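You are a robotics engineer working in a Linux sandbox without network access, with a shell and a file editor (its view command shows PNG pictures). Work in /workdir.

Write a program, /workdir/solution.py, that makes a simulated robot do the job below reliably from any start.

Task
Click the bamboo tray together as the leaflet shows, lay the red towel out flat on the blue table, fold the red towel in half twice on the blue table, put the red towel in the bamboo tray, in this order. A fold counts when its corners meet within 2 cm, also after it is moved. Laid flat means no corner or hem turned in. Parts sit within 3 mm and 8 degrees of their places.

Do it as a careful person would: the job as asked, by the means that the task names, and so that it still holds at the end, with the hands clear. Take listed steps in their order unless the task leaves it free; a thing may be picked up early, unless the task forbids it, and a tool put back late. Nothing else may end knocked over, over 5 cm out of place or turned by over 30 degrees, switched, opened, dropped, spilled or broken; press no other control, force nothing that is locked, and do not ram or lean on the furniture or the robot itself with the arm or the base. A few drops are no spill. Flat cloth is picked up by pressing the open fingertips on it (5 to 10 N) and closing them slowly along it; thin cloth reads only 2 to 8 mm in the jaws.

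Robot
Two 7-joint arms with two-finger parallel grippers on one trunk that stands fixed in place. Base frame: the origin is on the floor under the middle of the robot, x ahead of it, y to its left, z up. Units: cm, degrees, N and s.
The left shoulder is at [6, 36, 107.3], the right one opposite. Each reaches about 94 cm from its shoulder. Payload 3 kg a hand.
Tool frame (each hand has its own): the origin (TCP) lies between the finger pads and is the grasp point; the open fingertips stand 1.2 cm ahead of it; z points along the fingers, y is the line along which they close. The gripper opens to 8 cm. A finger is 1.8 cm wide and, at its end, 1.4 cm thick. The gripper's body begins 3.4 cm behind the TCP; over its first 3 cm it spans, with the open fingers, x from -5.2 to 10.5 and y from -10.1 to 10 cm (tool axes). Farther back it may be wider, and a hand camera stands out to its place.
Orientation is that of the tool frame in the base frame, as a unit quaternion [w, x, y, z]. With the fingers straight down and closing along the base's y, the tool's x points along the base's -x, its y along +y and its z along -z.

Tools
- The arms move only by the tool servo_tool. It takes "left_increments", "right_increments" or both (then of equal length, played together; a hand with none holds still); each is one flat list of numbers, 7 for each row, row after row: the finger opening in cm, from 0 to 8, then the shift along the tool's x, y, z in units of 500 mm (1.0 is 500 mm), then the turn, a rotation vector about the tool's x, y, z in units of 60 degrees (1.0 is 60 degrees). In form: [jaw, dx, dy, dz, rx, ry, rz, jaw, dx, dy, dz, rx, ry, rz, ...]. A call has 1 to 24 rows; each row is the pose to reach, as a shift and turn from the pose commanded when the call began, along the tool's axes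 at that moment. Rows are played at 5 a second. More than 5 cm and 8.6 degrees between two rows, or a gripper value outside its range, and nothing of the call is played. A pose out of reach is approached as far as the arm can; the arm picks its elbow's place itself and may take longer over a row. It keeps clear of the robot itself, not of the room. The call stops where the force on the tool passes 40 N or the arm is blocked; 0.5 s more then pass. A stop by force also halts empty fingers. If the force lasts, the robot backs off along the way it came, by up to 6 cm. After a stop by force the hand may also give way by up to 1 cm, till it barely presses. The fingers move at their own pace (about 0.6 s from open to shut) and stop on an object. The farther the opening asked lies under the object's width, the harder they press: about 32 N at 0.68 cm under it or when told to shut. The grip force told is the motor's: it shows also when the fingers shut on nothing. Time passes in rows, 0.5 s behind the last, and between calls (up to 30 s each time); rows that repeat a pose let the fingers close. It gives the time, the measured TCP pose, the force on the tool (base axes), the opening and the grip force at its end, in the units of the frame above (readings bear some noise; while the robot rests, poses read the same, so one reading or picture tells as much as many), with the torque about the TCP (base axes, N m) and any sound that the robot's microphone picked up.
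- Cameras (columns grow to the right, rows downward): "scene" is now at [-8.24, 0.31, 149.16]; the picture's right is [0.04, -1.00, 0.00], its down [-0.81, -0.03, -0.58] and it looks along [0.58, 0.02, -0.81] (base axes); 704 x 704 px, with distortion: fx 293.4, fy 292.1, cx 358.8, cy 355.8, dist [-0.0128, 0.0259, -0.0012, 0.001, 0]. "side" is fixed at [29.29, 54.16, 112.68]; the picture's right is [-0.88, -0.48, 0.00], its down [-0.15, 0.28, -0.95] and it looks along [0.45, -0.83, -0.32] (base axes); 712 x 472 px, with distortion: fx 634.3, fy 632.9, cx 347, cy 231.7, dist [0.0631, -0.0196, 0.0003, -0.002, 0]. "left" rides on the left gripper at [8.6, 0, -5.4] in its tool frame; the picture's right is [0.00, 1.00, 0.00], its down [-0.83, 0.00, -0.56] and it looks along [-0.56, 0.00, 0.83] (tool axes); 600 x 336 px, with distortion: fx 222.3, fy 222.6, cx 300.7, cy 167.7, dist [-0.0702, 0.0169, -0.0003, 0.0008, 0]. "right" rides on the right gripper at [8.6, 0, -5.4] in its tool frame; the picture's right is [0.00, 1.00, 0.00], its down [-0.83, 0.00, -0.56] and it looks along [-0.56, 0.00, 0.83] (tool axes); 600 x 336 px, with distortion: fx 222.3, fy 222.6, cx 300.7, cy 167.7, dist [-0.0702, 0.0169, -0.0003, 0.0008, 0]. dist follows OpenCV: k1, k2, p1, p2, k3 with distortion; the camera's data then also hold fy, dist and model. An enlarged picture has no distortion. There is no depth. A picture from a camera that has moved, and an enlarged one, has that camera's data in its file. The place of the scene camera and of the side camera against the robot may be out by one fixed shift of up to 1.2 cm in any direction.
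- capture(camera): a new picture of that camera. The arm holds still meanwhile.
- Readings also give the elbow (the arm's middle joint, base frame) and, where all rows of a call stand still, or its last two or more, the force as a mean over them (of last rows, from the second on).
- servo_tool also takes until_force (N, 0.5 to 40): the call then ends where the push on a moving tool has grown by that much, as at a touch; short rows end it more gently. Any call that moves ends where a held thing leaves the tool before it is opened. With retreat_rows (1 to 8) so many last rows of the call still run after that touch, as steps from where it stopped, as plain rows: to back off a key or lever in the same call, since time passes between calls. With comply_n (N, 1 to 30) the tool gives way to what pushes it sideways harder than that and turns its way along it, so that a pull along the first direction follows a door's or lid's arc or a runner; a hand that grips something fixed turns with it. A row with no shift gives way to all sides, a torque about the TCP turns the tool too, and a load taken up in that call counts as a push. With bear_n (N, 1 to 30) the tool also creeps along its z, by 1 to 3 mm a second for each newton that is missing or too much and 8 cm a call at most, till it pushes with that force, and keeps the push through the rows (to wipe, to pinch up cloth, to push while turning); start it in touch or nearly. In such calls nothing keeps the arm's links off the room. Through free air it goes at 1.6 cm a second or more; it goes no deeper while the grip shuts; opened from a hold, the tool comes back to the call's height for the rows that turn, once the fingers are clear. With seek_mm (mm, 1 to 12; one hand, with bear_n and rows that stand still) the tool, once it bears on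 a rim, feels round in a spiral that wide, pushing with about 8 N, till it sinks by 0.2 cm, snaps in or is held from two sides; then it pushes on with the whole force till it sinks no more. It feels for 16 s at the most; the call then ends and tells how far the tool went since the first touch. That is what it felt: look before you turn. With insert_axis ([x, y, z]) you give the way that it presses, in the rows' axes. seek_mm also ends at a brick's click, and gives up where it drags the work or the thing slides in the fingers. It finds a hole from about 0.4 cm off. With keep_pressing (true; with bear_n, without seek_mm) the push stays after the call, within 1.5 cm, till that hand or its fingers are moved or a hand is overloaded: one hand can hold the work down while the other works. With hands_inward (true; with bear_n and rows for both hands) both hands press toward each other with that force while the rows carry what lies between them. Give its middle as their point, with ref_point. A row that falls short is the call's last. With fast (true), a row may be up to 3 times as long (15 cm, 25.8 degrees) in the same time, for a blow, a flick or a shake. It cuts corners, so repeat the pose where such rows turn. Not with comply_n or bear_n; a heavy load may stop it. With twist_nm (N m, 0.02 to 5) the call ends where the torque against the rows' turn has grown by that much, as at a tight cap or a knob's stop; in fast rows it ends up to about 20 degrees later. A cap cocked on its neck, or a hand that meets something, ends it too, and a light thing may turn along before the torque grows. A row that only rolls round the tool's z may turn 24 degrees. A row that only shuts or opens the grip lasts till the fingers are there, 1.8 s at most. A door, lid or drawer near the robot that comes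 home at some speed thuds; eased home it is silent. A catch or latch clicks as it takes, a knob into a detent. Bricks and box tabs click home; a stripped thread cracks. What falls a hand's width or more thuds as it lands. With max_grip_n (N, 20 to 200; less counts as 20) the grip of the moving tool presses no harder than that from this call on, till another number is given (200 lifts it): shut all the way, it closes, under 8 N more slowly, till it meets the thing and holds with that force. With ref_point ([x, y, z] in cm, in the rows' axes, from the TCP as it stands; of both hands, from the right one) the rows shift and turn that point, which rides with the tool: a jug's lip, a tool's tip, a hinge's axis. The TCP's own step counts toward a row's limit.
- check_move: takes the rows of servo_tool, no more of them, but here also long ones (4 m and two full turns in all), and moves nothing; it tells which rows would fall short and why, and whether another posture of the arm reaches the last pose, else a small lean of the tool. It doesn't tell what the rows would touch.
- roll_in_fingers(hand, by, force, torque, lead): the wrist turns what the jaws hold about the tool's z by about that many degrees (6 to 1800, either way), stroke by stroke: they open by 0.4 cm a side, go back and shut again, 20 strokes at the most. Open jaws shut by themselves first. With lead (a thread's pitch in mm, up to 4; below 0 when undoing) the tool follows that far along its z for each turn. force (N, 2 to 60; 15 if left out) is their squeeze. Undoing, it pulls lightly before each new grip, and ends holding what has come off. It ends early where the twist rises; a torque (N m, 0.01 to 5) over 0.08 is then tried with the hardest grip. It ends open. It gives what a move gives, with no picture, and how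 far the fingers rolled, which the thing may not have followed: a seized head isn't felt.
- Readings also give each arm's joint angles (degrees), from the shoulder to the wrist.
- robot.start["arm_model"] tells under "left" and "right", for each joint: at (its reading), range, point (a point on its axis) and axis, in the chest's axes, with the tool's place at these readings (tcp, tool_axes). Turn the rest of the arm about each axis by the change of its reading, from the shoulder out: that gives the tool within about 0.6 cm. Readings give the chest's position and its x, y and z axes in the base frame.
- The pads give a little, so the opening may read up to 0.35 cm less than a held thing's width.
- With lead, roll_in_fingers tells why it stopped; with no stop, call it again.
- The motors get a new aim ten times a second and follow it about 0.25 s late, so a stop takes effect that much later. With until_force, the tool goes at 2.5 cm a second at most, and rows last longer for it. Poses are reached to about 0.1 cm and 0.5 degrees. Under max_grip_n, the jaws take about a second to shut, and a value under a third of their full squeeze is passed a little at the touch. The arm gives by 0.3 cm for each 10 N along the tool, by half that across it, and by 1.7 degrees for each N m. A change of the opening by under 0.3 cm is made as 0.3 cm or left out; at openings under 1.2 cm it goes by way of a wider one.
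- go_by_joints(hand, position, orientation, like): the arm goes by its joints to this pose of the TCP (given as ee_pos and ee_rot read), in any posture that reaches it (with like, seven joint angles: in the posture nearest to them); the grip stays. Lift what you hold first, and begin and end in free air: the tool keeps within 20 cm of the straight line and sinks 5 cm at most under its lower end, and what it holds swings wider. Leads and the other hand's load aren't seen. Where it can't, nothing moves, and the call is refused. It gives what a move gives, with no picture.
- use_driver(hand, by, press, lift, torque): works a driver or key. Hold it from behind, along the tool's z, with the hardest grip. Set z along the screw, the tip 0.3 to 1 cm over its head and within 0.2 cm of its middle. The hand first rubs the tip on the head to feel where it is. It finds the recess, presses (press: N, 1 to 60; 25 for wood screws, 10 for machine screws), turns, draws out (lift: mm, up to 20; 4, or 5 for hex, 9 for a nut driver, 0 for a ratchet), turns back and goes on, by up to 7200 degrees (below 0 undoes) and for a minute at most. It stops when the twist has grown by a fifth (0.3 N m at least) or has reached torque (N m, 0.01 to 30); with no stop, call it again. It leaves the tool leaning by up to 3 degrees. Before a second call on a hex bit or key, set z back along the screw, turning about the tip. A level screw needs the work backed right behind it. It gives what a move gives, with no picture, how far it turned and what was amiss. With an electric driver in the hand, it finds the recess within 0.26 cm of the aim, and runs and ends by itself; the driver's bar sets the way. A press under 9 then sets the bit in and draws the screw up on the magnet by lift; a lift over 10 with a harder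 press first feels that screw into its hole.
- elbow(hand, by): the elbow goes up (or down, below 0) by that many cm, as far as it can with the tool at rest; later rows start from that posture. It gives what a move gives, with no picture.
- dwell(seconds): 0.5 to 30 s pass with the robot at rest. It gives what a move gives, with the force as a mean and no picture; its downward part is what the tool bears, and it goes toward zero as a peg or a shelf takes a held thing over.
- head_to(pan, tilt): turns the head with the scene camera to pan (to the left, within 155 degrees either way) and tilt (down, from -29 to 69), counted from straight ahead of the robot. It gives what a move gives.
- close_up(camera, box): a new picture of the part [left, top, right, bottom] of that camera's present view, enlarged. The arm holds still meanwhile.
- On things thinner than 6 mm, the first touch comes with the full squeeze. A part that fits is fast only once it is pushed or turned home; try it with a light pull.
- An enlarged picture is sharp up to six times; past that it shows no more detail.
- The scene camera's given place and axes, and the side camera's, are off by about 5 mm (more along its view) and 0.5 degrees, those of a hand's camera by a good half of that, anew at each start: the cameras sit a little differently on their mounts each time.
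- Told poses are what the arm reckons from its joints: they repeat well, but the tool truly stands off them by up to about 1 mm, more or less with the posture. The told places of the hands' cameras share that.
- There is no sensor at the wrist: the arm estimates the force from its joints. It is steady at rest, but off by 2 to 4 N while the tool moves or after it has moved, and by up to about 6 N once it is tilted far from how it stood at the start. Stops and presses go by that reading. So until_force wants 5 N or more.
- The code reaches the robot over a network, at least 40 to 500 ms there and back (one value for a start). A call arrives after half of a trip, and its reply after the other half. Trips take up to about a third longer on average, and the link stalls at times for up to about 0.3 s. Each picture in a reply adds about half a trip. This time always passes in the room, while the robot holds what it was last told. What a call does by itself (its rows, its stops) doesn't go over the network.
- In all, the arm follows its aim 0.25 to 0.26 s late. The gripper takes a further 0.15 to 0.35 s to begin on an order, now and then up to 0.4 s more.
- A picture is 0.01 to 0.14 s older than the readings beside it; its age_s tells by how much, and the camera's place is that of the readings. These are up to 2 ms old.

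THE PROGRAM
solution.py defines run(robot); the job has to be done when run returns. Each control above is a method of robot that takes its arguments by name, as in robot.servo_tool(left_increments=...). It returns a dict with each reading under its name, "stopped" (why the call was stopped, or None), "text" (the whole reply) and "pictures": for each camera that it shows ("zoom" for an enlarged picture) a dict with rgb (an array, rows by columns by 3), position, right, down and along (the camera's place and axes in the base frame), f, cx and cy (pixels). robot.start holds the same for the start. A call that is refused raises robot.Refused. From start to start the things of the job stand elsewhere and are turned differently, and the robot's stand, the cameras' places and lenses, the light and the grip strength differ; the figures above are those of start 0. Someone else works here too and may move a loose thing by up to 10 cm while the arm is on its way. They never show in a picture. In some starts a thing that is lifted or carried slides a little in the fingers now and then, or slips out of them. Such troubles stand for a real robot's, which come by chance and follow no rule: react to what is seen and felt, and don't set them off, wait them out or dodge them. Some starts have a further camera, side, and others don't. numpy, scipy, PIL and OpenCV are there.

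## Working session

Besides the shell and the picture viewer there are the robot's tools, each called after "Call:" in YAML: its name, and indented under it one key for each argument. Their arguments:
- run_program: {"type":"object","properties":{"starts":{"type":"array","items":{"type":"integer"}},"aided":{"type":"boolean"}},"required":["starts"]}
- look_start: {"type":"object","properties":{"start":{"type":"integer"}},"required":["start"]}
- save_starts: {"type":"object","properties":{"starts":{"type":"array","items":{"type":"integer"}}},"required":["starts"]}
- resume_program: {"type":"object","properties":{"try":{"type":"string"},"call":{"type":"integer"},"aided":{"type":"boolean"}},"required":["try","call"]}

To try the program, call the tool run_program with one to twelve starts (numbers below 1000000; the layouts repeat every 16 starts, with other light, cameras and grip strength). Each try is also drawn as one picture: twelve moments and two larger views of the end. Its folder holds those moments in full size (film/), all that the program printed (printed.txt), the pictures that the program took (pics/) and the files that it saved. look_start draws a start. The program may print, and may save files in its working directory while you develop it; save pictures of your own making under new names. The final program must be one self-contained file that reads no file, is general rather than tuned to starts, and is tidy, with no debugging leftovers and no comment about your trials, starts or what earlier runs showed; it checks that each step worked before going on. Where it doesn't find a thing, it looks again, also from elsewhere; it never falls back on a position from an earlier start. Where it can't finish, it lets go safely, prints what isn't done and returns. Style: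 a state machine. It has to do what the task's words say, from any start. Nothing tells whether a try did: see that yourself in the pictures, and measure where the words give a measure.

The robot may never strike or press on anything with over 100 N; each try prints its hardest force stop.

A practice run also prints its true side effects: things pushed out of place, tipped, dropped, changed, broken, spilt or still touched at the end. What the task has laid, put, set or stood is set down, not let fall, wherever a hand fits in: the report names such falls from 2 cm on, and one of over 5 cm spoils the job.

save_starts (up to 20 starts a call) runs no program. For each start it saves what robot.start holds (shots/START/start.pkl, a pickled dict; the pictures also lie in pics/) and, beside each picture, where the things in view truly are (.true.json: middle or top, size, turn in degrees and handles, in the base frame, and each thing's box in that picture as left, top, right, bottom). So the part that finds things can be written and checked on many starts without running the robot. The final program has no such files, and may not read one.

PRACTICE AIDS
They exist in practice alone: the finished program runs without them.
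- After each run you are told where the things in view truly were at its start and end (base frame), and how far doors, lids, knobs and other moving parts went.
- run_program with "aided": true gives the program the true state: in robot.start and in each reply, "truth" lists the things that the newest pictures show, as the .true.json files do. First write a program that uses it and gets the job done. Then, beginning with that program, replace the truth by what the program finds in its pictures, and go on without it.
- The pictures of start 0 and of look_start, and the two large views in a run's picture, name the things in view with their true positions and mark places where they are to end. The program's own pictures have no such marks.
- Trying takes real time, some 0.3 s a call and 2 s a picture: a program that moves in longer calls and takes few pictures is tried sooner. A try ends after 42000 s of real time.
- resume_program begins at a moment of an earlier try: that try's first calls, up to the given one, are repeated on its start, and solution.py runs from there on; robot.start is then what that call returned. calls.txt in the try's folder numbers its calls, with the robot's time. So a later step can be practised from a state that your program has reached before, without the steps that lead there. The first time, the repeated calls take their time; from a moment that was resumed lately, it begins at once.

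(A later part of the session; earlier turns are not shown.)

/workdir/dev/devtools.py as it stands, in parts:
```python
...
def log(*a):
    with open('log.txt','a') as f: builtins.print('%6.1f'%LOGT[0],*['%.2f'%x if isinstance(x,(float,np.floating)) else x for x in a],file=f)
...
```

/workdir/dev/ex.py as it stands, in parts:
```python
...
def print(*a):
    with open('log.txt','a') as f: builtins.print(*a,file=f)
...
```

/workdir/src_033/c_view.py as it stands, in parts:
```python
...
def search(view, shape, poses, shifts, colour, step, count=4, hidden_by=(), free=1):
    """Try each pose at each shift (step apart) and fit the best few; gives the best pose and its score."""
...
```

Call:
run_program:
  starts: [324,326,327,329,330,331,333,335,340,345,351,322]
  aided: true

```text
start 324: the program ran to its end; ended at 644 s after 319 calls; force stops 0; side effects: none; picture: runs/035_start324/film.png
truly, at the start (base frame, cm): bamboo tray middle [60.2, -40.1, 75.7], turned 30.0 degrees; back board middle [67.3, -5.2, 76.6], turned -83.0 degrees; name block middle [72.2, -3.0, 76.1], turned -103.0 degrees; black side rail middle [46.3, -0.1, 74.8], turned -93.0 degrees; black side rail middle [57.2, -9.5, 74.8], turned 180.0 degrees; red towel middle [59.0, 20.1, 75.9], its own corners [[49.6, 30.2, 76.2], [51.1, 10.4, 74.1], [70.0, 12.7, 74.5], [70.1, 26.8, 74.1]], 23% lying open; blue table top [71.5, 0.0, 74.0], turned -90.0 degrees; bamboo tray top [60.2, -40.1, 74.6], turned 30.0 degrees
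truly, at the end (base frame, cm): bamboo tray middle [50.0, -27.3, 75.7], turned 0.0 degrees; back board middle [50.1, -11.9, 77.2], turned 180.0 degrees; name block middle [49.9, -42.8, 76.7], turned 180.0 degrees; black side rail middle [38.3, -27.3, 78.2], turned 180.0 degrees; black side rail middle [61.7, -27.4, 78.2], turned 0.0 degrees; red towel middle [50.4, -25.4, 75.4], its own corners [[41.0, -15.7, 74.7], [40.8, -16.0, 75.1], [40.1, -16.3, 75.1], [41.1, -16.3, 74.9]], 25% lying open; blue table top [71.5, 0.0, 74.0], turned -90.0 degrees; bamboo tray top [50.0, -27.3, 74.6], turned 0.0 degrees
pick: what the hand held has slipped out of it
pick: what the hand held has slipped out of it
fold_again: the hands do not get through with the towel

start 326: the program ran to its end; ended at 718 s after 360 calls; force stops 1, the hardest at 47 N; side effects: none; picture: runs/035_start326/film.png
truly, at the start (base frame, cm): bamboo tray middle [71.5, -47.8, 75.7], turned 87.0 degrees; back board middle [75.6, -14.5, 76.6], turned -64.0 degrees; name block middle [59.4, -23.1, 76.1], turned -168.0 degrees; black side rail middle [68.0, 1.6, 74.8], turned -95.0 degrees; black side rail middle [59.7, -13.1, 74.8], turned 65.0 degrees; red towel middle [64.0, 15.1, 75.9], its own corners [[54.6, 25.2, 76.2], [56.1, 5.4, 74.1], [75.0, 7.8, 74.5], [75.1, 21.8, 74.1]], 23% lying open; blue table top [76.5, -5.0, 74.0], turned -90.0 degrees; bamboo tray top [71.5, -47.8, 74.6], turned 87.0 degrees; leaflet middle [92.9, 1.9, 87.3], turned -83.0 degrees
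truly, at the end (base frame, cm): bamboo tray middle [54.9, -47.4, 75.7], turned 1.0 degrees; back board middle [54.7, -32.0, 77.2], turned -179.0 degrees; name block middle [55.3, -62.8, 76.7], turned -178.0 degrees; black side rail middle [43.2, -47.6, 78.2], turned 1.0 degrees; black side rail middle [66.6, -47.2, 78.2], turned -179.0 degrees; red towel middle [62.9, 5.2, 74.5], its own corners [[39.6, -8.7, 74.3], [43.5, 13.6, 74.1], [71.1, 19.5, 77.3], [73.4, -12.9, 74.2]], 60% lying open; blue table top [76.5, -5.0, 74.0], turned -90.0 degrees; bamboo tray top [54.9, -47.4, 74.6], turned 1.0 degrees; leaflet middle [92.9, 1.9, 87.3], turned -83.0 degrees
lay_out: the hands do not get through with the towel
spread: the towel does not come up in the fingers

start 327: the program ran to its end; ended at 631 s after 305 calls; force stops 0; side effects: none; picture: runs/035_start327/film.png
truly, at the start (base frame, cm): bamboo tray middle [56.5, -39.9, 75.7], turned 6.0 degrees; back board middle [71.9, -5.4, 76.6], turned -70.0 degrees; name block middle [62.8, -3.0, 76.1], turned 10.0 degrees; black side rail middle [57.9, -12.3, 74.8], turned -43.0 degrees; black side rail middle [48.9, 0.1, 74.8], turned -88.0 degrees; red towel middle [59.0, 15.1, 75.9], its own corners [[49.6, 25.2, 76.2], [51.1, 5.4, 74.1], [70.0, 7.7, 74.5], [70.1, 21.8, 74.1]], 23% lying open; blue table top [71.5, -5.0, 74.0], turned -90.0 degrees; bamboo tray top [56.5, -39.9, 74.6], turned 6.0 degrees
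truly, at the end (base frame, cm): bamboo tray middle [50.2, -27.4, 75.7], turned -1.0 degrees; back board middle [50.4, -12.0, 77.2], turned 179.0 degrees; name block middle [50.1, -42.9, 76.7], turned 0.0 degrees; black side rail middle [61.9, -27.6, 78.2], turned 179.0 degrees; black side rail middle [38.5, -27.3, 78.2], turned 179.0 degrees; red towel middle [51.5, -25.9, 75.7], its own corners [[52.4, -13.1, 76.3], [41.3, -15.6, 75.0], [40.4, -16.0, 75.0], [42.1, -15.7, 74.7]], 29% lying open; blue table top [71.5, -5.0, 74.0], turned -90.0 degrees; bamboo tray top [50.2, -27.4, 74.6], turned -1.0 degrees
fold_again: the hands do not get through with the towel

start 329: the program ran to its end; ended at 726 s after 345 calls; force stops 1, the hardest at 57 N; side effects: none; picture: runs/035_start329/film.png
truly, at the start (base frame, cm): bamboo tray middle [68.0, -25.5, 75.7], turned -89.0 degrees; back board middle [76.1, 1.5, 76.6], turned -78.0 degrees; name block middle [71.4, -9.1, 76.1], turned -176.0 degrees; black side rail middle [64.1, 10.3, 74.8], turned 99.0 degrees; black side rail middle [51.6, -5.8, 75.7], turned -83.0 degrees; red towel middle [64.0, 25.1, 75.9], its own corners [[54.6, 35.2, 76.2], [56.1, 15.4, 74.1], [75.0, 17.7, 74.5], [75.1, 31.8, 74.1]], 23% lying open; blue table top [76.5, 5.0, 74.0], turned -90.0 degrees; bamboo tray top [68.0, -25.5, 74.6], turned -89.0 degrees; leaflet middle [91.2, 11.2, 87.3], turned -93.0 degrees
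truly, at the end (base frame, cm): bamboo tray middle [54.8, -42.3, 75.7], turned -1.0 degrees; back board middle [55.0, -26.9, 77.2], turned 0.0 degrees; name block middle [54.6, -57.7, 76.7], turned -1.0 degrees; black side rail middle [66.5, -42.4, 78.2], turned 0.0 degrees; black side rail middle [43.1, -42.2, 78.2], turned 0.0 degrees; red towel middle [58.1, 4.7, 75.3], its own corners [[44.8, 20.9, 74.4], [67.6, 20.2, 74.3], [45.6, -9.0, 74.1], [74.6, -5.4, 75.1]], 42% lying open; blue table top [76.5, 5.0, 74.0], turned -90.0 degrees; bamboo tray top [54.8, -42.3, 74.6], turned -1.0 degrees; leaflet middle [91.2, 11.2, 87.3], turned -93.0 degrees
fold_again: the hands do not get through with the towel

start 330: the program ran to its end; ended at 675 s after 342 calls; force stops 0; side effects: none; picture: runs/035_start330/film.png
truly, at the start (base frame, cm): bamboo tray middle [61.8, -47.8, 75.7], turned 172.0 degrees; back board middle [72.8, -8.7, 76.6], turned -81.0 degrees; name block middle [80.6, -15.3, 76.1], turned 27.0 degrees; black side rail middle [53.4, -20.7, 74.8], turned -115.0 degrees; black side rail middle [58.3, -5.4, 74.8], turned 95.0 degrees; red towel middle [64.0, 10.1, 75.9], its own corners [[54.6, 20.2, 76.2], [56.1, 0.4, 74.1], [75.0, 2.7, 74.5], [75.1, 16.8, 74.1]], 23% lying open; blue table top [76.5, -10.0, 74.0], turned -90.0 degrees; bamboo tray top [61.8, -47.8, 74.6], turned 172.0 degrees
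truly, at the end (base frame, cm): bamboo tray middle [55.0, -27.1, 75.7], turned -179.0 degrees; back board middle [55.1, -42.5, 77.2], turned -179.0 degrees; name block middle [54.9, -11.7, 76.7], turned 0.0 degrees; black side rail middle [66.7, -27.0, 78.2], turned -179.0 degrees; black side rail middle [43.3, -27.2, 78.2], turned 0.0 degrees; red towel middle [54.9, -27.9, 75.2], its own corners [[45.9, -14.6, 74.8], [63.0, -31.7, 74.7], [45.9, -16.4, 74.7], [46.3, -14.8, 74.7]], 27% lying open; blue table top [76.5, -10.0, 74.0], turned -90.0 degrees; bamboo tray top [55.0, -27.1, 74.6], turned -179.0 degrees
fold_again: the hands do not get through with the towel

start 331: the program ran to its end; ended at 720 s after 356 calls; force stops 0; side effects: none; picture: runs/035_start331/film.png
truly, at the start (base frame, cm): bamboo tray middle [62.7, -31.3, 75.7], turned 179.0 degrees; back board middle [76.5, 0.2, 76.6], turned -80.0 degrees; name block middle [84.3, -12.3, 76.1], turned 156.0 degrees; black side rail middle [63.3, -7.7, 74.8], turned -103.0 degrees; black side rail middle [58.7, 2.6, 74.8], turned -69.0 degrees; red towel middle [64.0, 20.0, 75.9], its own corners [[54.7, 30.1, 76.2], [56.1, 10.4, 74.1], [75.0, 12.7, 74.5], [75.1, 26.8, 74.1]], 23% lying open; blue table top [76.5, 0.0, 74.0], turned -90.0 degrees; bamboo tray top [62.7, -31.3, 74.6], turned 179.0 degrees
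truly, at the end (base frame, cm): bamboo tray middle [54.8, -47.2, 75.7], turned 180.0 degrees; back board middle [54.6, -62.7, 77.2], turned 179.0 degrees; name block middle [54.9, -31.8, 76.7], turned 179.0 degrees; black side rail middle [66.5, -47.3, 78.2], turned 0.0 degrees; black side rail middle [43.1, -47.1, 78.2], turned 180.0 degrees; red towel middle [61.0, 0.4, 74.8], its own corners [[69.5, 15.5, 74.5], [56.9, 25.5, 74.2], [39.3, -8.9, 72.6], [55.4, -0.4, 74.5]], 57% lying open; blue table top [76.5, 0.0, 74.0], turned -90.0 degrees; bamboo tray top [54.8, -47.2, 74.6], turned 180.0 degrees; leaflet middle [100.6, 4.0, 87.3], turned -88.0 degrees
align: what the hand held has slipped out of it
fold_again: the hands do not get through with the towel
spread: the hands do not get through with the towel

start 333: the program ran to its end; ended at 716 s after 346 calls; force stops 0; side effects: none; picture: runs/035_start333/film.png
truly, at the start (base frame, cm): bamboo tray middle [68.2, -33.5, 75.7], turned -17.0 degrees; back board middle [77.5, -0.7, 76.6], turned -86.0 degrees; name block middle [74.1, 3.6, 76.1], turned 92.0 degrees; black side rail middle [56.3, 10.5, 74.8], turned -84.0 degrees; black side rail middle [56.9, -6.4, 74.8], turned -111.0 degrees; red towel middle [64.0, 25.0, 75.9], its own corners [[54.7, 35.1, 76.2], [56.1, 15.4, 74.1], [75.0, 17.7, 74.5], [75.1, 31.8, 74.1]], 23% lying open; blue table top [76.5, 5.0, 74.0], turned -90.0 degrees; bamboo tray top [68.2, -33.5, 74.6], turned -17.0 degrees; leaflet middle [90.5, 8.5, 87.3], turned -92.0 degrees
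truly, at the end (base frame, cm): bamboo tray middle [55.0, -42.0, 75.7], turned 1.0 degrees; back board middle [54.9, -26.6, 77.2], turned 1.0 degrees; name block middle [55.2, -57.4, 76.7], turned 1.0 degrees; black side rail middle [43.3, -42.2, 78.2], turned -179.0 degrees; black side rail middle [66.7, -41.9, 78.2], turned -179.0 degrees; red towel middle [55.6, -1.8, 74.4], its own corners [[61.2, 17.9, 74.1], [38.4, 17.3, 73.5], [45.9, 4.4, 74.1], [61.9, -13.9, 76.2]], 54% lying open; blue table top [76.5, 5.0, 74.0], turned -90.0 degrees; bamboo tray top [55.0, -42.0, 74.6], turned 1.0 degrees
fold_again: the hands do not get through with the towel

start 335: the program ran to its end; ended at 674 s after 338 calls; force stops 0; side effects: none; picture: runs/035_start335/film.png
truly, at the start (base frame, cm): bamboo tray middle [67.3, -50.4, 75.7], turned -105.0 degrees; back board middle [76.5, -15.4, 76.6], turned -115.0 degrees; name block middle [62.4, -28.2, 76.1], turned 123.0 degrees; black side rail middle [52.8, -10.1, 74.8], turned 79.0 degrees; black side rail middle [48.9, -25.7, 74.8], turned 131.0 degrees; red towel middle [64.0, 5.1, 75.9], its own corners [[54.6, 15.2, 76.2], [56.1, -4.6, 74.1], [75.0, -2.3, 74.5], [75.1, 11.8, 74.1]], 23% lying open; blue table top [76.5, -15.0, 74.0], turned -90.0 degrees; bamboo tray top [67.3, -50.4, 74.6], turned -105.0 degrees
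truly, at the end (base frame, cm): bamboo tray middle [54.6, -25.8, 75.7], turned -180.0 degrees; back board middle [54.7, -41.3, 77.2], turned -179.0 degrees; name block middle [54.5, -10.5, 76.7], turned 180.0 degrees; black side rail middle [66.3, -25.8, 78.2], turned -180.0 degrees; black side rail middle [42.9, -25.9, 78.2], turned -180.0 degrees; red towel middle [55.0, -23.5, 75.6], its own corners [[44.6, -15.8, 74.7], [45.0, -14.9, 75.0], [44.8, -14.8, 75.2], [46.1, -14.3, 74.7]], 24% lying open; blue table top [76.5, -15.0, 74.0], turned -90.0 degrees; bamboo tray top [54.6, -25.8, 74.6], turned -180.0 degrees
pick: what the hand held has slipped out of it
fold_again: the hands do not get through with the towel

start 340: the program ran to its end; ended at 623 s after 292 calls; force stops 0; side effects: none; picture: runs/035_start340/film.png
truly, at the start (base frame, cm): bamboo tray middle [60.1, -40.2, 75.7], turned 30.0 degrees; back board middle [67.3, -5.2, 76.6], turned -83.0 degrees; name block middle [72.2, -3.1, 76.1], turned -103.0 degrees; black side rail middle [46.3, -0.2, 74.8], turned -93.0 degrees; black side rail middle [57.2, -9.5, 74.8], turned 180.0 degrees; red towel middle [59.0, 20.0, 75.9], its own corners [[49.7, 30.1, 76.2], [51.1, 10.4, 74.1], [70.0, 12.7, 74.5], [70.1, 26.8, 74.1]], 23% lying open; blue table top [71.5, 0.0, 74.0], turned -90.0 degrees; bamboo tray top [60.1, -40.2, 74.6], turned 30.0 degrees; leaflet middle [92.3, 0.7, 87.3], turned -95.0 degrees
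truly, at the end (base frame, cm): bamboo tray middle [49.9, -28.9, 75.7], turned -1.0 degrees; back board middle [50.1, -13.5, 77.2], turned 180.0 degrees; name block middle [49.8, -44.3, 76.7], turned -180.0 degrees; black side rail middle [38.2, -28.8, 78.2], turned 180.0 degrees; black side rail middle [61.6, -29.1, 78.2], turned -1.0 degrees; red towel middle [50.5, -26.5, 75.7], its own corners [[41.4, -16.8, 74.7], [40.6, -17.4, 75.3], [40.1, -17.7, 75.3], [41.6, -17.5, 74.9]], 25% lying open; blue table top [71.5, 0.0, 74.0], turned -90.0 degrees; bamboo tray top [49.9, -28.9, 74.6], turned -1.0 degrees

start 345: the program ran to its end; ended at 860 s after 427 calls; force stops 2, the hardest at 71 N; side effects: none; picture: runs/035_start345/film.png
truly, at the start (base frame, cm): bamboo tray middle [68.0, -25.5, 75.7], turned -89.0 degrees; back board middle [76.1, 1.5, 76.6], turned -78.0 degrees; name block middle [71.4, -9.1, 76.1], turned -176.0 degrees; black side rail middle [64.1, 10.3, 74.8], turned 99.0 degrees; black side rail middle [51.6, -5.8, 75.7], turned -83.0 degrees; red towel middle [64.0, 25.1, 75.9], its own corners [[54.6, 35.2, 76.2], [56.1, 15.4, 74.1], [75.0, 17.7, 74.5], [75.1, 31.8, 74.1]], 23% lying open; blue table top [76.5, 5.0, 74.0], turned -90.0 degrees; bamboo tray top [68.0, -25.5, 74.6], turned -89.0 degrees; leaflet middle [91.2, 11.2, 87.3], turned -93.0 degrees
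truly, at the end (base frame, cm): bamboo tray middle [55.1, -42.2, 75.7], turned -1.0 degrees; back board middle [55.3, -26.8, 77.2], turned -1.0 degrees; name block middle [54.8, -57.6, 76.7], turned -2.0 degrees; black side rail middle [66.8, -42.4, 78.2], turned -1.0 degrees; black side rail middle [43.4, -42.0, 78.2], turned -1.0 degrees; red towel middle [54.9, 2.7, 74.1], its own corners [[63.8, -22.2, 74.1], [38.9, -22.4, 73.3], [38.4, 26.9, 73.2], [63.9, 25.6, 75.6]], 84% lying open; blue table top [76.5, 5.0, 74.0], turned -90.0 degrees; bamboo tray top [55.1, -42.2, 74.6], turned -1.0 degrees
insert: the block has not gone down into its slot
pick: what the hand held has slipped out of it
stand_up: what the hand held has slipped out of it
stand_up: what the hand held has slipped out of it
smooth: a hand was stopped on its way: stopped in row 13 (right hand): the force on the tool passed its limit at 71 N (the readings are from after the stop); the commanded pose is now the measured one

start 351: the program ran to its end; ended at 715 s after 376 calls; force stops 0; side effects: none; picture: runs/035_start351/film.png
truly, at the start (base frame, cm): bamboo tray middle [67.3, -50.4, 75.7], turned -105.0 degrees; back board middle [76.5, -15.4, 76.6], turned -115.0 degrees; name block middle [62.4, -28.2, 76.1], turned 123.0 degrees; black side rail middle [52.8, -10.1, 74.8], turned 79.0 degrees; black side rail middle [48.9, -25.7, 74.8], turned 131.0 degrees; red towel middle [64.0, 5.1, 75.9], its own corners [[54.6, 15.2, 76.2], [56.1, -4.6, 74.1], [75.0, -2.3, 74.5], [75.1, 11.8, 74.1]], 23% lying open; blue table top [76.5, -15.0, 74.0], turned -90.0 degrees; bamboo tray top [67.3, -50.4, 74.6], turned -105.0 degrees; leaflet middle [97.0, -10.8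, 87.3], turned -89.0 degrees
truly, at the end (base frame, cm): bamboo tray middle [54.9, -25.2, 75.7], turned -179.0 degrees; back board middle [55.1, -40.6, 77.2], turned -179.0 degrees; name block middle [54.7, -9.8, 76.7], turned -180.0 degrees; black side rail middle [66.6, -25.0, 78.2], turned 1.0 degrees; black side rail middle [43.2, -25.4, 78.2], turned -179.0 degrees; red towel middle [55.4, -22.9, 75.7], its own corners [[45.6, -14.6, 74.7], [45.0, -14.2, 74.8], [45.3, -14.3, 75.1], [46.2, -14.0, 74.7]], 25% lying open; blue table top [76.5, -15.0, 74.0], turned -90.0 degrees; bamboo tray top [54.9, -25.2, 74.6], turned -179.0 degrees
lay_out: the hands do not get through with the towel
fold_again: the hands do not get through with the towel

start 322: the program ran to its end; ended at 676 s after 334 calls; force stops 1, the hardest at 40 N; side effects: none; picture: runs/035_start322/film.png
truly, at the start (base frame, cm): bamboo tray middle [66.9, -37.5, 75.7], turned 35.0 degrees; back board middle [64.8, -7.1, 76.6], turned -109.0 degrees; name block middle [71.9, -3.6, 76.2], turned -118.0 degrees; black side rail middle [50.4, -4.5, 74.8], turned 86.0 degrees; black side rail middle [49.9, -11.4, 74.8], turned 86.0 degrees; red towel middle [63.8, 24.8, 74.1], its own corners [[45.8, -0.7, 74.1], [81.2, -0.6, 74.1], [81.4, 49.2, 74.1], [45.9, 49.3, 74.1]], 100% lying open; blue table top [76.5, 0.0, 74.0], turned -90.0 degrees; bamboo tray top [66.9, -37.5, 74.6], turned 35.0 degrees
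truly, at the end (base frame, cm): bamboo tray middle [54.9, -46.8, 75.7], turned 0.0 degrees; back board middle [54.8, -31.4, 77.2], turned 180.0 degrees; name block middle [55.1, -62.3, 76.7], turned -179.0 degrees; black side rail middle [66.6, -46.7, 78.2], turned 1.0 degrees; black side rail middle [43.2, -46.9, 78.2], turned 0.0 degrees; red towel middle [54.7, 3.1, 74.2], its own corners [[63.3, -20.4, 74.3], [38.8, -21.2, 73.3], [39.4, 21.4, 74.0], [58.8, 25.9, 74.1]], 77% lying open; blue table top [76.5, 0.0, 74.0], turned -90.0 degrees; bamboo tray top [54.9, -46.8, 74.6], turned 0.0 degrees
fold_again: the hands do not get through with the towel
```

```bash
cd /workdir/dev; python3 sumc.py 035 | cut -c1-420; for s in 322 324 335; do grep -B4 -A1 "TROUBLE the hands do not get" ../runs/035_start$s/log.txt | cut -c1-420; done
```

```text
##### 322 L2 0 asm 0
 275.1 slips 0 troubles 0
  <34:1.03 50 36 50 35> 
  FOLD p <37:0.52 24 36 25 35> g0.8 DRAW_TO_EDGE <38:0.50 25 35 25 33> g1.0 FOLD_AGAIN c0.29/0.27 TROUBLE the hands do not get through with the towel 
  RECOVER CLEAR_TABLE <45:0.29 23 17 25 20> g3.5 
  SPREAD O(51,17 w6 s16) p p span 16.9 <49:0.26 22 17 19 28> g3.3 
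  SPREAD O(53,7 w108 s18) p span 28.3 <53:0.45 30 25 32 24> DRAW_TO_EDGE <54:0.48 28 26 33 24> 
  SPREAD O(51,13 w6 s18) p p p span 21.9 <57:0.51 39 18 28 37> 
  SPREAD O(61,12 w2 s31) p p <60:0.49 39 13 33 36> 
  SPREAD O(57,8 w119 s33) p <63:0.79 45 30 45 29> DRAW_TO_EDGE CAPPED END 4418
##### 324 L4 0 asm 0
 345.3 slips 2 troubles 2
  <40:0.23 20 20 17 16> 
  SPREAD O(52,21 w86 s16) p span 28.3 <44:0.72 35 36 33 31> DRAW_TO_EDGE <45:0.70 34 34 34 31> LAY_OUT c0.19/1.04 <49:1.01 49 35 49 35> 
  FOLD p <52:0.52 24 36 24 36> g1.0 DRAW_TO_EDGE <53:0.52 24 37 24 35> g1.0 FOLD_AGAIN c0.29/0.32 TROUBLE the hands do not get through with the towel 
  RECOVER CLEAR_TABLE <61:0.28 24 18 24 19> g1.4 DRAW_TO_EDGE <62:0.28 24 19 24 18> g1.4 STOW <66:0.28 24 19 24 18> g1.4 STOW c0.53/0.32 CHECK_STOWED <70:0.29 24 20 22 20> g1.2 FINAL  [0.5, 1.2, 0.8, 0.6, 0.5, 1.0] END 3409
##### 340 L4 0 asm 0
 303.9 slips 0 troubles 0
  <34:0.23 20 20 17 16> 
  SPREAD O(52,20 w86 s16) p span 28.4 <38:0.70 35 38 33 32> DRAW_TO_EDGE <39:0.69 34 37 33 32> LAY_OUT c0.18/0.21 <43:1.01 49 35 48 35> 
  FOLD p <46:0.52 25 36 24 35> g1.1 DRAW_TO_EDGE <47:0.52 25 37 24 34> g1.2 FOLD_AGAIN c0.3/0.3 <54:0.28 24 18 25 18> g1.7 DRAW_TO_EDGE <55:0.28 24 18 24 18> g1.6 STOW <59:0.28 24 18 24 18> g1.6 STOW c0.46/0.28 CHECK_STOWED <63:0.29 24 20 21 20> g1.7 FINAL  [1.2, 1.7, 0.6, 0.8, 1.1, 1.6] END 3233
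##### 326 L6 0 asm 0
 301.9 slips 0 troubles 0
  <36:0.24 19 20 18 16> 
  SPREAD O(57,15 w86 s16) p span 28.4 <40:0.71 35 36 33 33> DRAW_TO_EDGE <41:0.71 34 35 34 32> LAY_OUT c0.19/0.19 TROUBLE the hands do not get through with the towel 
  RECOVER CLEAR_TABLE <45:0.87 43 35 41 36> SMOOTH <46:0.86 43 35 40 35> SMOOTH <47:0.86 43 35 40 35> DRAG <48:0.87 43 35 41 36> 
  SPREAD O(47,8 w91 s37) p span 40.8 <51:0.78 43 31 46 31> DRAW_TO_EDGE <52:0.77 42 30 46 30> 
  SPREAD O(55,18 w8 s24) p p p TROUBLE the towel does not come up in the fingers 
  RECOVER CLEAR_TABLE <54:0.70 38 30 41 29> 
  SPREAD O(55,15 w5 s23) p p span 23.1 <57:0.62 29 34 30 37> DRAW_TO_EDGE <58:0.61 28 34 31 36> 
  SPREAD O(43,-0 w88 s22) p span 23.0 <61:0.61 29 33 32 32> 
  SPREAD O(51,6 w78 s23) p span 26.0 CAPPED END 4067
##### 327 L7 0 asm 0
 313.4 slips 0 troubles 0
  <38:0.23 20 20 17 16> 
  SPREAD O(52,16 w86 s16) p span 28.3 <42:0.68 35 32 35 33> DRAW_TO_EDGE <43:0.66 34 32 35 32> LAY_OUT c0.2/0.2 <47:1.01 49 35 49 35> 
  FOLD p <50:0.52 24 35 24 36> g1.0 DRAW_TO_EDGE <51:0.52 25 36 24 35> g1.1 FOLD_AGAIN c0.27/0.31 TROUBLE the hands do not get through with the towel 
  RECOVER CLEAR_TABLE <59:0.28 24 19 23 19> g2.3 DRAW_TO_EDGE <60:0.28 24 19 24 18> g2.3 STOW <64:0.28 24 19 24 18> g2.3 STOW c0.37/0.31 CHECK_STOWED <68:0.32 24 20 24 22> g1.8 FINAL  [11.5, 12.4, 1.0, 10.7, 0.9, 1.8] END 3247
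##### 345 L9 0 asm 0
 452.3 slips 3 troubles 4
  <59:0.38 24 24 23 25> 
  SPREAD O(53,27 w113 s21) p p span 28.5 <63:0.83 34 38 35 43> DRAW_TO_EDGE <64:0.83 34 38 36 43> LAY_OUT c0.26/0.18 <68:1.00 49 35 47 36> SMOOTH TROUBLE a hand was stopped on its way: stopped in row 13 (right hand): 
  RECOVER CLEAR_TABLE <70:1.00 49 35 48 36> SMOOTH <71:1.00 49 35 48 34> 
  SPREAD O(48,12 w93 s43) p p span 42.7 <74:0.83 48 31 49 28> DRAW_TO_EDGE <75:0.81 48 30 49 28> LAY_OUT c0.26/0.18 <79:1.01 49 35 49 33> DRAG <80:1.02 48 36 50 35> SMOOTH 
  SPREAD O(48,10 w90 s42) p span 42.6 <83:0.89 49 31 49 31> DRAW_TO_EDGE <84:0.89 48 31 50 31> DRAW_TO_EDGE <85:0.85 49 28 50 31> DRAW_TO_EDGE <86:0.88 48 30 50 31> DRAW_TO_EDGE <87:0.83 49 26 50 31> DRAW_TO_EDGE <88:0.88 47 31 49 31> DRAW_TO_EDGE <89:0.76 49 27 49 26> DRAW_TO_EDGE CAPPED END 4177
##### 329 L9 0 asm 0
 304.8 slips 0 troubles 0
  <41:0.24 20 20 17 16> 
  SPREAD O(57,25 w86 s16) p span 28.2 <45:0.71 35 34 34 32> DRAW_TO_EDGE <46:0.69 34 34 33 31> LAY_OUT c0.19/0.19 <50:1.00 49 36 49 34> DRAG <51:1.01 48 36 50 35> 
  FOLD p <54:0.51 24 36 25 34> g1.3 DRAW_TO_EDGE <55:0.51 24 36 25 33> g1.4 FOLD_AGAIN c0.31/0.34 TROUBLE the hands do not get through with the towel 
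  RECOVER CLEAR_TABLE <62:0.28 24 20 25 18> g2.1 
  SPREAD O(43,8 w89 s20) p span 20.9 <66:0.48 24 33 25 33> g2.3 
  SPREAD O(48,4 w89 s18) p span 18.3 <69:0.51 31 31 24 29> DRAW_TO_EDGE <70:0.47 31 29 24 28> DRAW_TO_EDGE <71:0.46 30 30 23 28> 
  SPREAD O(46,4 w76 s24) p p p span 28.3 CAPPED END 4344
##### 330 L10 0 asm 0
 275.7 slips 0 troubles 0
  <34:0.23 19 19 13 22> 
  SPREAD O(57,10 w86 s16) p span 28.2 <38:0.70 35 37 32 31> DRAW_TO_EDGE <39:0.70 34 37 33 32> LAY_OUT c0.21/0.21 <43:1.01 49 35 48 35> SMOOTH 
  SPREAD O(47,18 w90 s42) p <46:0.86 49 30 48 30> DRAW_TO_EDGE <47:0.84 48 30 49 29> LAY_OUT c0.21/0.21 <51:0.99 47 35 49 34> DRAG <52:1.02 49 35 49 36> 
  FOLD p <55:0.52 24 36 25 35> g1.3 DRAW_TO_EDGE <56:0.51 24 36 25 34> g1.4 FOLD_AGAIN c0.32/0.35 TROUBLE the hands do not get through with the towel 
  RECOVER CLEAR_TABLE <64:0.28 25 18 24 19> g2.2 DRAW_TO_EDGE <65:0.26 24 18 24 18> g2.1 STOW <69:0.26 24 18 25 17> g2.1 STOW c0.44/0.55 CHECK_STOWED <73:0.29 26 18 24 19> g1.8 FINAL  [24.2, 1.8, 22.9, 0.5, 23.8, 1.6] END 3755
##### 331 L11 0 asm 0
 315.3 slips 1 troubles 1
  <42:0.24 20 20 17 16> 
  SPREAD O(58,20 w86 s16) p span 28.3 <46:0.70 35 36 33 32> DRAW_TO_EDGE <47:0.68 34 35 33 32> LAY_OUT c0.19/0.19 <51:1.01 49 34 49 34> 
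  FOLD p <54:0.51 23 36 24 36> g2.0 DRAW_TO_EDGE <55:0.52 25 37 24 34> g1.9 FOLD_AGAIN c0.34/0.34 TROUBLE the hands do not get through with the towel 
  RECOVER CLEAR_TABLE <62:0.28 23 18 25 19> g1.9 
  SPREAD O(53,18 w3 s16) p p p TROUBLE the hands do not get through with the towel 
  RECOVER CLEAR_TABLE <66:0.17 20 17 10 15> g2.9 
  SPREAD O(60,15 w65 s17) p span 20.5 <70:0.46 15 34 33 28> g2.4 
  SPREAD O(57,9 w39 s21) p p p span 22.4 CAPPED END 4147
##### 333 L13 0 asm 0
 305.4 slips 0 troubles 0
  <36:0.23 20 19 13 22> 
  SPREAD O(57,25 w86 s16) p span 28.3 <40:0.71 35 36 34 31> DRAW_TO_EDGE <41:0.69 34 35 34 32> LAY_OUT c0.18/0.18 <45:1.01 49 35 49 35> 
  FOLD p <48:0.52 24 36 24 34> g1.2 DRAW_TO_EDGE <49:0.52 25 36 24 34> g1.1 FOLD_AGAIN c0.33/0.3 TROUBLE the hands do not get through with the towel 
  RECOVER CLEAR_TABLE <56:0.28 23 18 25 19> g1.8 
  SPREAD O(44,7 w89 s20) p span 21.4 <60:0.54 31 35 24 32> DRAW_TO_EDGE <61:0.52 30 34 24 30> 
  SPREAD O(44,-0 w90 s24) p span 25.9 <64:0.46 24 28 30 30> 
  SPREAD O(49,3 w96 s18) p span 18.7 <67:0.53 34 35 25 26> 
  SPREAD O(53,-1 w80 s28) p <70:0.56 30 35 36 30> DRAW_TO_EDGE CAPPED END 4075
##### 351 L15 0 asm 0
 287.5 slips 0 troubles 0
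  <36:0.24 18 21 17 17> 
  SPREAD O(57,5 w87 s16) p span 28.3 <40:0.69 35 34 33 32> DRAW_TO_EDGE <41:0.67 34 33 33 32> LAY_OUT c0.2/0.2 TROUBLE the hands do not get through with the towel 
  RECOVER CLEAR_TABLE <45:0.88 44 35 41 36> DRAG <46:0.88 44 34 42 36> SMOOTH <47:0.87 43 35 42 36> SMOOTH <48:0.86 43 35 41 35> 
  SPREAD O(61,23 w3 s29) p <51:0.69 35 36 35 31> DRAW_TO_EDGE <52:0.69 33 37 35 32> LAY_OUT c0.24/0.22 <56:1.01 50 34 49 35> 
  FOLD p <59:0.51 24 36 24 35> g1.3 DRAW_TO_EDGE <60:0.51 24 36 25 33> g1.3 FOLD_AGAIN c0.36/0.34 TROUBLE the hands do not get through with the towel 
  RECOVER CLEAR_TABLE <68:0.28 24 19 24 19> g1.7 DRAW_TO_EDGE <69:0.27 22 20 24 18> g1.6 STOW <73:0.27 22 20 24 18> g1.6 STOW c0.49/0.34 CHECK_STOWED CAPPED END 3844
##### 335 L15 0 asm 0
 355.7 slips 1 troubles 1
  <39:0.24 19 20 17 16> 
  SPREAD O(57,5 w86 s16) p span 28.3 <43:0.70 35 38 33 31> DRAW_TO_EDGE <44:0.69 34 37 34 32> LAY_OUT c0.2/0.2 <48:0.99 49 35 49 34> DRAG <49:1.01 48 35 49 35> 
  FOLD p <52:0.50 24 36 24 35> g1.5 DRAW_TO_EDGE <53:0.50 24 36 24 33> g1.4 FOLD_AGAIN c0.27/0.35 TROUBLE the hands do not get through with the towel 
  RECOVER CLEAR_TABLE <61:0.28 24 20 24 18> g1.9 DRAW_TO_EDGE <62:0.27 22 20 24 18> g1.9 STOW <66:0.27 22 20 24 18> g1.9 STOW c0.43/0.31 CHECK_STOWED <70:0.28 24 19 22 18> g2.1 FINAL  [1.0, 1.1, 0.3, 2.1, 1.3, 1.5] END 3381
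 354.5    peek 41 [array([61.42, 17.07, 88.4 ]), array([60.22, -3.06, 88.41])] [60.6, 18.1, 90.9, 44.3, 19.7, 74.3, 44.2, 19.6, 74.1, 60.8, 18.4, 90.7] 90.90 0.30 GAPS [23.3, 23.5, 0.2, 0.4, 23.3, 23.5]
 356.9    tail 42 [46.2, 18.9, 83.3, 44.3, 19.7, 74.3, 44.2, 19.6, 74.1, 46.4, 19.2, 83.2] 83.30 0.25 GAPS [9.2, 9.4, 0.2, 0.4, 9.2, 9.4]
 358.0   corner [44.15 19.5  74.  ] was [43.87 19.91 74.  ]
 359.4      ! {} ['left hand out of reach, approached as far as the arm can: row 3 (row 3: joint 6 at its end (1 is at the should'] [('left', array([2.72, 5.31])), ('right', array([1.41, 2.27]))] [('left', [46.44, 17.59, 79.52], [71, 34, -38, 158, 0, -32, -51]), ('right', [45.1, -2.51, 78.23], [56, 28, -15, 132, -101, 19, 55])]
 359.4 TROUBLE the hands do not get through with the towel
 359.4 == recover 4 1
 549.7   corner [38.13 17.25 74.  ] was [38.66 17.16 74.  ]
 551.4      ! {} ['left hand out of reach, approached as far as the arm can: row 3 (row 3: joint 6 at its end (1 is at the should'] [('left', array([2.21, 3.7 ])), ('right', array([1.4 , 2.34]))] [('left', [40.67, 15.36, 78.96], [90, 38, -44, 164, 6, -33, -38]), ('right', [40.25, -4.73, 78.18], [113, 54, -65, 148, -45, -20, 24])]
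 551.4    peek 59 [array([41.35, 15.36, 77.97]), array([40.95, -4.73, 77.21])] [38.2, 17.1, 74.1, 40.3, 16.6, 79.6, 40.1, 16.2, 79.7, 38.6, 16.8, 74.3] 79.70 0.25 GAPS [5.9, 6.0, 0.5, 0.5, 5.6, 5.6]
 554.0      ! {} ['left hand out of reach, approached as far as the arm can: row 1 (row 1: joint 6 at its end (1 is at the should'] [('left', array([4.11, 3.7 ])), ('right', array([3.51, 1.67]))] [('left', [40.12, 15.32, 79.17], [95, 40, -48, 165, 1, -33, -32]), ('right', [39.19, -4.73, 78.47], [116, 54, -66, 150, -44, -20, 25])]
 554.0 TROUBLE the hands do not get through with the towel
 554.0 == recover 4 2
 577.4   corner [41.92 19.07 74.  ] was [41.85 19.   74.  ]
 579.2      ! {} ['left hand out of reach, approached as far as the arm can: row 3 (row 3: joint 6 at its end (1 is at the should'] [('left', array([1.7 , 3.26])), ('right', array([1.39, 2.57]))] [('left', [44.3, 17.29, 78.5], [85, 41, -46, 160, 0, -33, -35]), ('right', [45.14, -2.78, 78.2], [58, 28, -19, 131, -111, 15, 60])]
 579.2    peek 59 [array([44.98, 17.33, 77.51]), array([45.83, -2.75, 77.22])] [41.5, 17.5, 74.1, 44.4, 18.3, 78.1, 43.8, 18.2, 79.2, 43.1, 18.6, 74.1] 79.20 0.25 GAPS [5.0, 5.6, 1.3, 1.9, 4.2, 5.2]
 581.7      ! {} ['left hand out of reach, approached as far as the arm can: row 1 (row 1: joint 6 at its end (1 is at the should'] [('left', array([3.88, 2.89])), ('right', array([2.98, 1.68]))] [('left', [43.73, 17.22, 78.72], [89, 43, -49, 161, -3, -33, -30]), ('right', [43.68, -2.83, 78.55], [60, 26, -18, 133, -111, 17, 61])]
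 581.7 TROUBLE the hands do not get through with the towel
 581.7 == recover 4 2
```

```bash
cd /workdir/dev; python3 f1.py 035 | sed 's/drawn.*|/|/' | cut -c1-130; cat > t2.py <<'E'
import sys,re,glob,numpy as np
np.set_printoptions(precision=1,suppress=True,linewidth=200,floatmode='fixed',sign=' ')
def corners(l):
    m=re.search(r'\[((?:-?[\d.]+, ){11}-?[\d.]+)\]',l); return np.array(eval(m[1])).reshape(4,3) if m else None
for d in sorted(glob.glob(f'/workdir/runs/{sys.argv[1]}_start*')):
    st=None; b=None; line=''
    for l in open(d+'/log.txt'):
        w=l[7:].split()
        if not w: continue
        if w[0]=='==':
            if st=='fold_again' and line: print(d[-3:],line); line=''; b=None
            st=w[1]
        C=corners(l)
        if st!='fold_again': continue
        if w[0]=='out' and b is None: b=np.argsort(C[:,2])[:2]; O=C[b,:2].mean(0); line+='pair %s'%(C[b[0]]-C[b[1]])[:2]
        elif b is not None and C is not None: line+=' %s %s'%(w[0],C[b,:2].mean(0)-O)
        if w[0]=='corner': A=[np.array(x.split(),float) for x in re.findall(r'\[([^\],]*)\]',l)]; line+=' hand %s scene %s'%(A[0][:2]-O,A[1][:2]-O)
E
python3 t2.py 035; for s in 326 351; do grep -B5 "TROUBLE the hands do not get" ../runs/035_start$s/log.txt | head -6 | cut -c1-520; done; grep -h "  lay " ../runs/035_start*/log.txt | cut -c8-120
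```

```text
035 322 face +1+1 off far/near [ 0.09  0.02] inset [ 1.20  2.80] n 1 0.27/0.27 | top-bot dy  -0.3   0.3 dx 0.7
035 324 face +1-1 off far/near [ 0.42  0.25] inset [ 2.10  1.60] n 1 0.26/0.28 | top-bot dy  -0.1   0.4 dx 0.9
035 340 face +1-1 off far/near [ 0.35 -0.03] inset [ 2.40  1.50] n 1 0.25/0.28 | top-bot dy  -0.2   0.6 dx 0.8
035 327 face +1-1 off far/near [ 0.02 -0.02] inset [ 2.00  1.80] n 1 0.27/0.24 | top-bot dy   0.0   0.3 dx 0.7
035 329 face -1+1 off far/near [ 0.13 -0.14] inset [ 2.80  1.30] n 1 0.28/0.28 | top-bot dy   0.8   0.0 dx -1.0
035 330 face -1-1 off far/near [-0.13 -0.02] inset [ 1.20  2.90] n 1 0.25/0.23 | top-bot dy   1.0   0.1 dx -0.9
035 331 face +1-1 off far/near [ 0.29  0.34] inset [ 2.30  1.20] n 1 0.27/0.3 | top-bot dy   0.3   0.6 dx 1.1
035 333 face +1-1 off far/near [ 0.18 -0.05] inset [ 2.30  1.50] n 1 0.22/0.26 | top-bot dy   0.2   0.7 dx 1.0
035 351 face -1+1 off far/near [ 0.03 -0.20] inset [ 2.70  1.10] n 1 0.24/0.26 | top-bot dy   0.1  -0.3 dx -0.4
035 335 face -1+1 off far/near [ 0.09  0.19] inset [ 3.00  1.20] n 1 0.23/0.23 | top-bot dy   0.7   0.2 dx -1.0
322 pair [-0.1 -0.1] peek [ 0.1  0.0] tail [ 0.1  0.0] hand [-0.0 -0.1] scene [-0.3  0.3]
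324 pair [-0.4  0.3] peek [-0.4 -0.0] tail [-0.5 -0.0] hand [-0.8  0.2] scene [-0.2  0.1] peek [-0.5 -0.1]
327 pair [-0.5 -0.2] peek [-0.4  0.0] tail [-0.4  0.0] hand [-0.7 -0.2] scene [-0.1  0.0] peek [-0.5  0.0]
329 pair [ 1.6  1.1] peek [-0.7 -0.1] tail [-0.8 -0.2] hand [-1.5  0.8] scene [-1.1  0.5]
330 pair [ 1.3  1.6] peek [ 0.0  0.1] tail [ 0.0  0.1] hand [-0.6  0.7] scene [-0.4  0.9] peek [ 0.0  0.0]
331 pair [-0.5  0.4] peek [-0.2  0.0] tail [-0.3  0.0] hand [-0.7 -0.1] scene [-0.5  0.2]
333 pair [-0.4  0.5] peek [-0.1  0.0] tail [-0.2  0.0] hand [-0.6  0.1] scene [-0.3  0.1]
335 pair [-1.5 -1.0] peek [-0.4 -0.1] tail [-0.6 -0.1] hand [-0.9  1.0] scene [-1.0  0.9] peek [-0.6 -0.1]
340 pair [-0.4  0.3] peek [-0.2  0.0] tail [-0.2  0.0] hand [-0.4 -0.2] scene [-0.4  0.1] peek [-0.2  0.0] seen [-0.2  0.0]
351 pair [ 0.8  0.4] peek [-0.4  0.0] tail [-0.4  0.0] hand [-0.8  0.1] scene [-0.7  0.2] peek [-0.4  0.0]
 387.4     check left hand would fall short: row 11, 12 (row 11: joint 1, 2 at its end (1 is at the shoulder); short by 9.4 cm and 6.0 degrees; another posture of the arm reaches the last pose)
 387.4   lay Hold([59.68 33.   75.2 ] way 0 span 31.4 (0, 180) lean [ -0.   0.   0. -21.]) [0. 1. 0.]
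 393.0   there ([25.69, 19.59, 127.49], [41, 37, -3, 73, 7, 0, -147]) ([-2.89, -56.7, 130.98], [59, -57, -21, 165, 58, -11, -30])
 400.6      ! {} ['right hand out of reach, approached as far as the arm can: row 23 (row 23: joint 1, 2 at its end (1 is at the '] [('left', array([2.32, 1.6 ])), ('right', array([3.16, 3.86]))] [('left', [75.48, 21.02, 87.52], [18, 41, -7, 89, 6, 49, -172]), ('right', [43.88, 19.72, 87.78], [164, -99, -92, 110, -103, 62, 94])]
 401.4      ! {} ['right hand out of reach, approached as far as the arm can: row 1 (row 1: joint 1, 2 at its end (1 is at the sh'] [('left', array([14.78,  1.17])), ('right', array([17.22,  8.39]))] [('left', [75.47, 22.19, 86.48], [19, 42, -9, 89, 8, 49, -173]), ('right', [43.8, 19.75, 87.81], [164, -99, -92, 110, -103, 62, 94])]
 401.4 TROUBLE the hands do not get through with the towel
 369.5     check left hand would fall short: row 11, 12 (row 11: joint 1, 2 at its end (1 is at the shoulder); short by 9.1 cm and 6.0 degrees; another posture of the arm reaches the last pose)
 369.5   lay Hold([59.64 33.   75.2 ] way 0 span 31.1 (0, 180) lean [ -0.   0.   0. -21.]) [0. 1. 0.]
 375.3   there ([26.01, 20.2, 127.7], [38, 37, 0, 74, 0, 0, -142]) ([-3.21, -56.5, 130.99], [58, -57, -21, 166, 50, -11, -23])
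 382.8      ! {} ['right hand out of reach, approached as far as the arm can: row 23 (row 23: joint 1, 2 at its end (1 is at the '] [('left', array([2.27, 1.6 ])), ('right', array([3.24, 4.14]))] [('left', [75.43, 21.12, 87.53], [14, 40, -2, 89, 2, 49, -169]), ('right', [43.86, 19.81, 88.0], [164, -99, -92, 110, -103, 62, 94])]
 383.6      ! {} ['right hand out of reach, approached as far as the arm can: row 1 (row 1: joint 1, 2 at its end (1 is at the sh'] [('left', array([14.7 ,  1.06])), ('right', array([17.32,  8.61]))] [('left', [75.39, 22.27, 86.45], [14, 41, -3, 89, 3, 49, -171]), ('right', [43.81, 19.81, 88.03], [164, -99, -92, 110, -103, 62, 94])]
 383.6 TROUBLE the hands do not get through with the towel
  lay Hold([54.87 -6.   75.01] way 0 span 30.9 (0, 180) lean [-20.  -0. -20.   0.]) [-0. -1. -0.]
  lay Hold([59.68 33.   75.2 ] way 0 span 31.4 (0, 180) lean [ -0.   0.   0. -21.]) [0. 1. 0.]
  lay Hold([54.94 -6.   75.01] way 0 span 31.3 (0, 180) lean [-20.  -0. -20.   0.]) [-0. -1. -0.]
  lay Hold([59.49 33.   75.2 ] way 0 span 31.2 (0, 180) lean [ -0.   0.   0. -21.]) [0. 1. 0.]
  lay Hold([59.7  -4.   75.01] way 0 span 31.2 (0, 180) lean [-20.  -0. -20.   0.]) [-0. -1. -0.]
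  lay Hold([44.9  10.49 74.7 ] way 90 span 45.1 (0, 180) lean [ 0.  0. -0. -0.]) [-1. -0. -0.]
  lay Hold([59.53 -6.   75.01] way 0 span 31.1 (0, 180) lean [-20.  -0. -20.   0.]) [-0. -1. -0.]
  lay Hold([59.74 -6.   75.01] way 0 span 31.1 (0, 180) lean [-20.  -0. -20.   0.]) [-0. -1. -0.]
  lay Hold([59.4 33.  75.2] way 0 span 31.1 (0, 180) lean [ -0.   0.   0. -21.]) [0. 1. 0.]
  lay Hold([54.6  -6.   75.01] way 0 span 31.2 (0, 180) lean [-20.  -0. -20.   0.]) [-0. -1. -0.]
  lay Hold([59.82 33.   75.2 ] way 0 span 31.1 (0, 180) lean [ -0.   0.   0. -21.]) [0. 1. 0.]
  lay Hold([45.02 10.58 74.7 ] way 90 span 45.4 (0, 180) lean [ 0.  0. -0. -0.]) [-1. -0. -0.]
  lay Hold([59.64 33.   75.2 ] way 0 span 31.1 (0, 180) lean [ -0.   0.   0. -21.]) [0. 1. 0.]
  lay Hold([59.64 -6.   75.01] way 0 span 30.3 (0, 180) lean [-20.  -0. -20.   0.]) [-0. -1. -0.]
```

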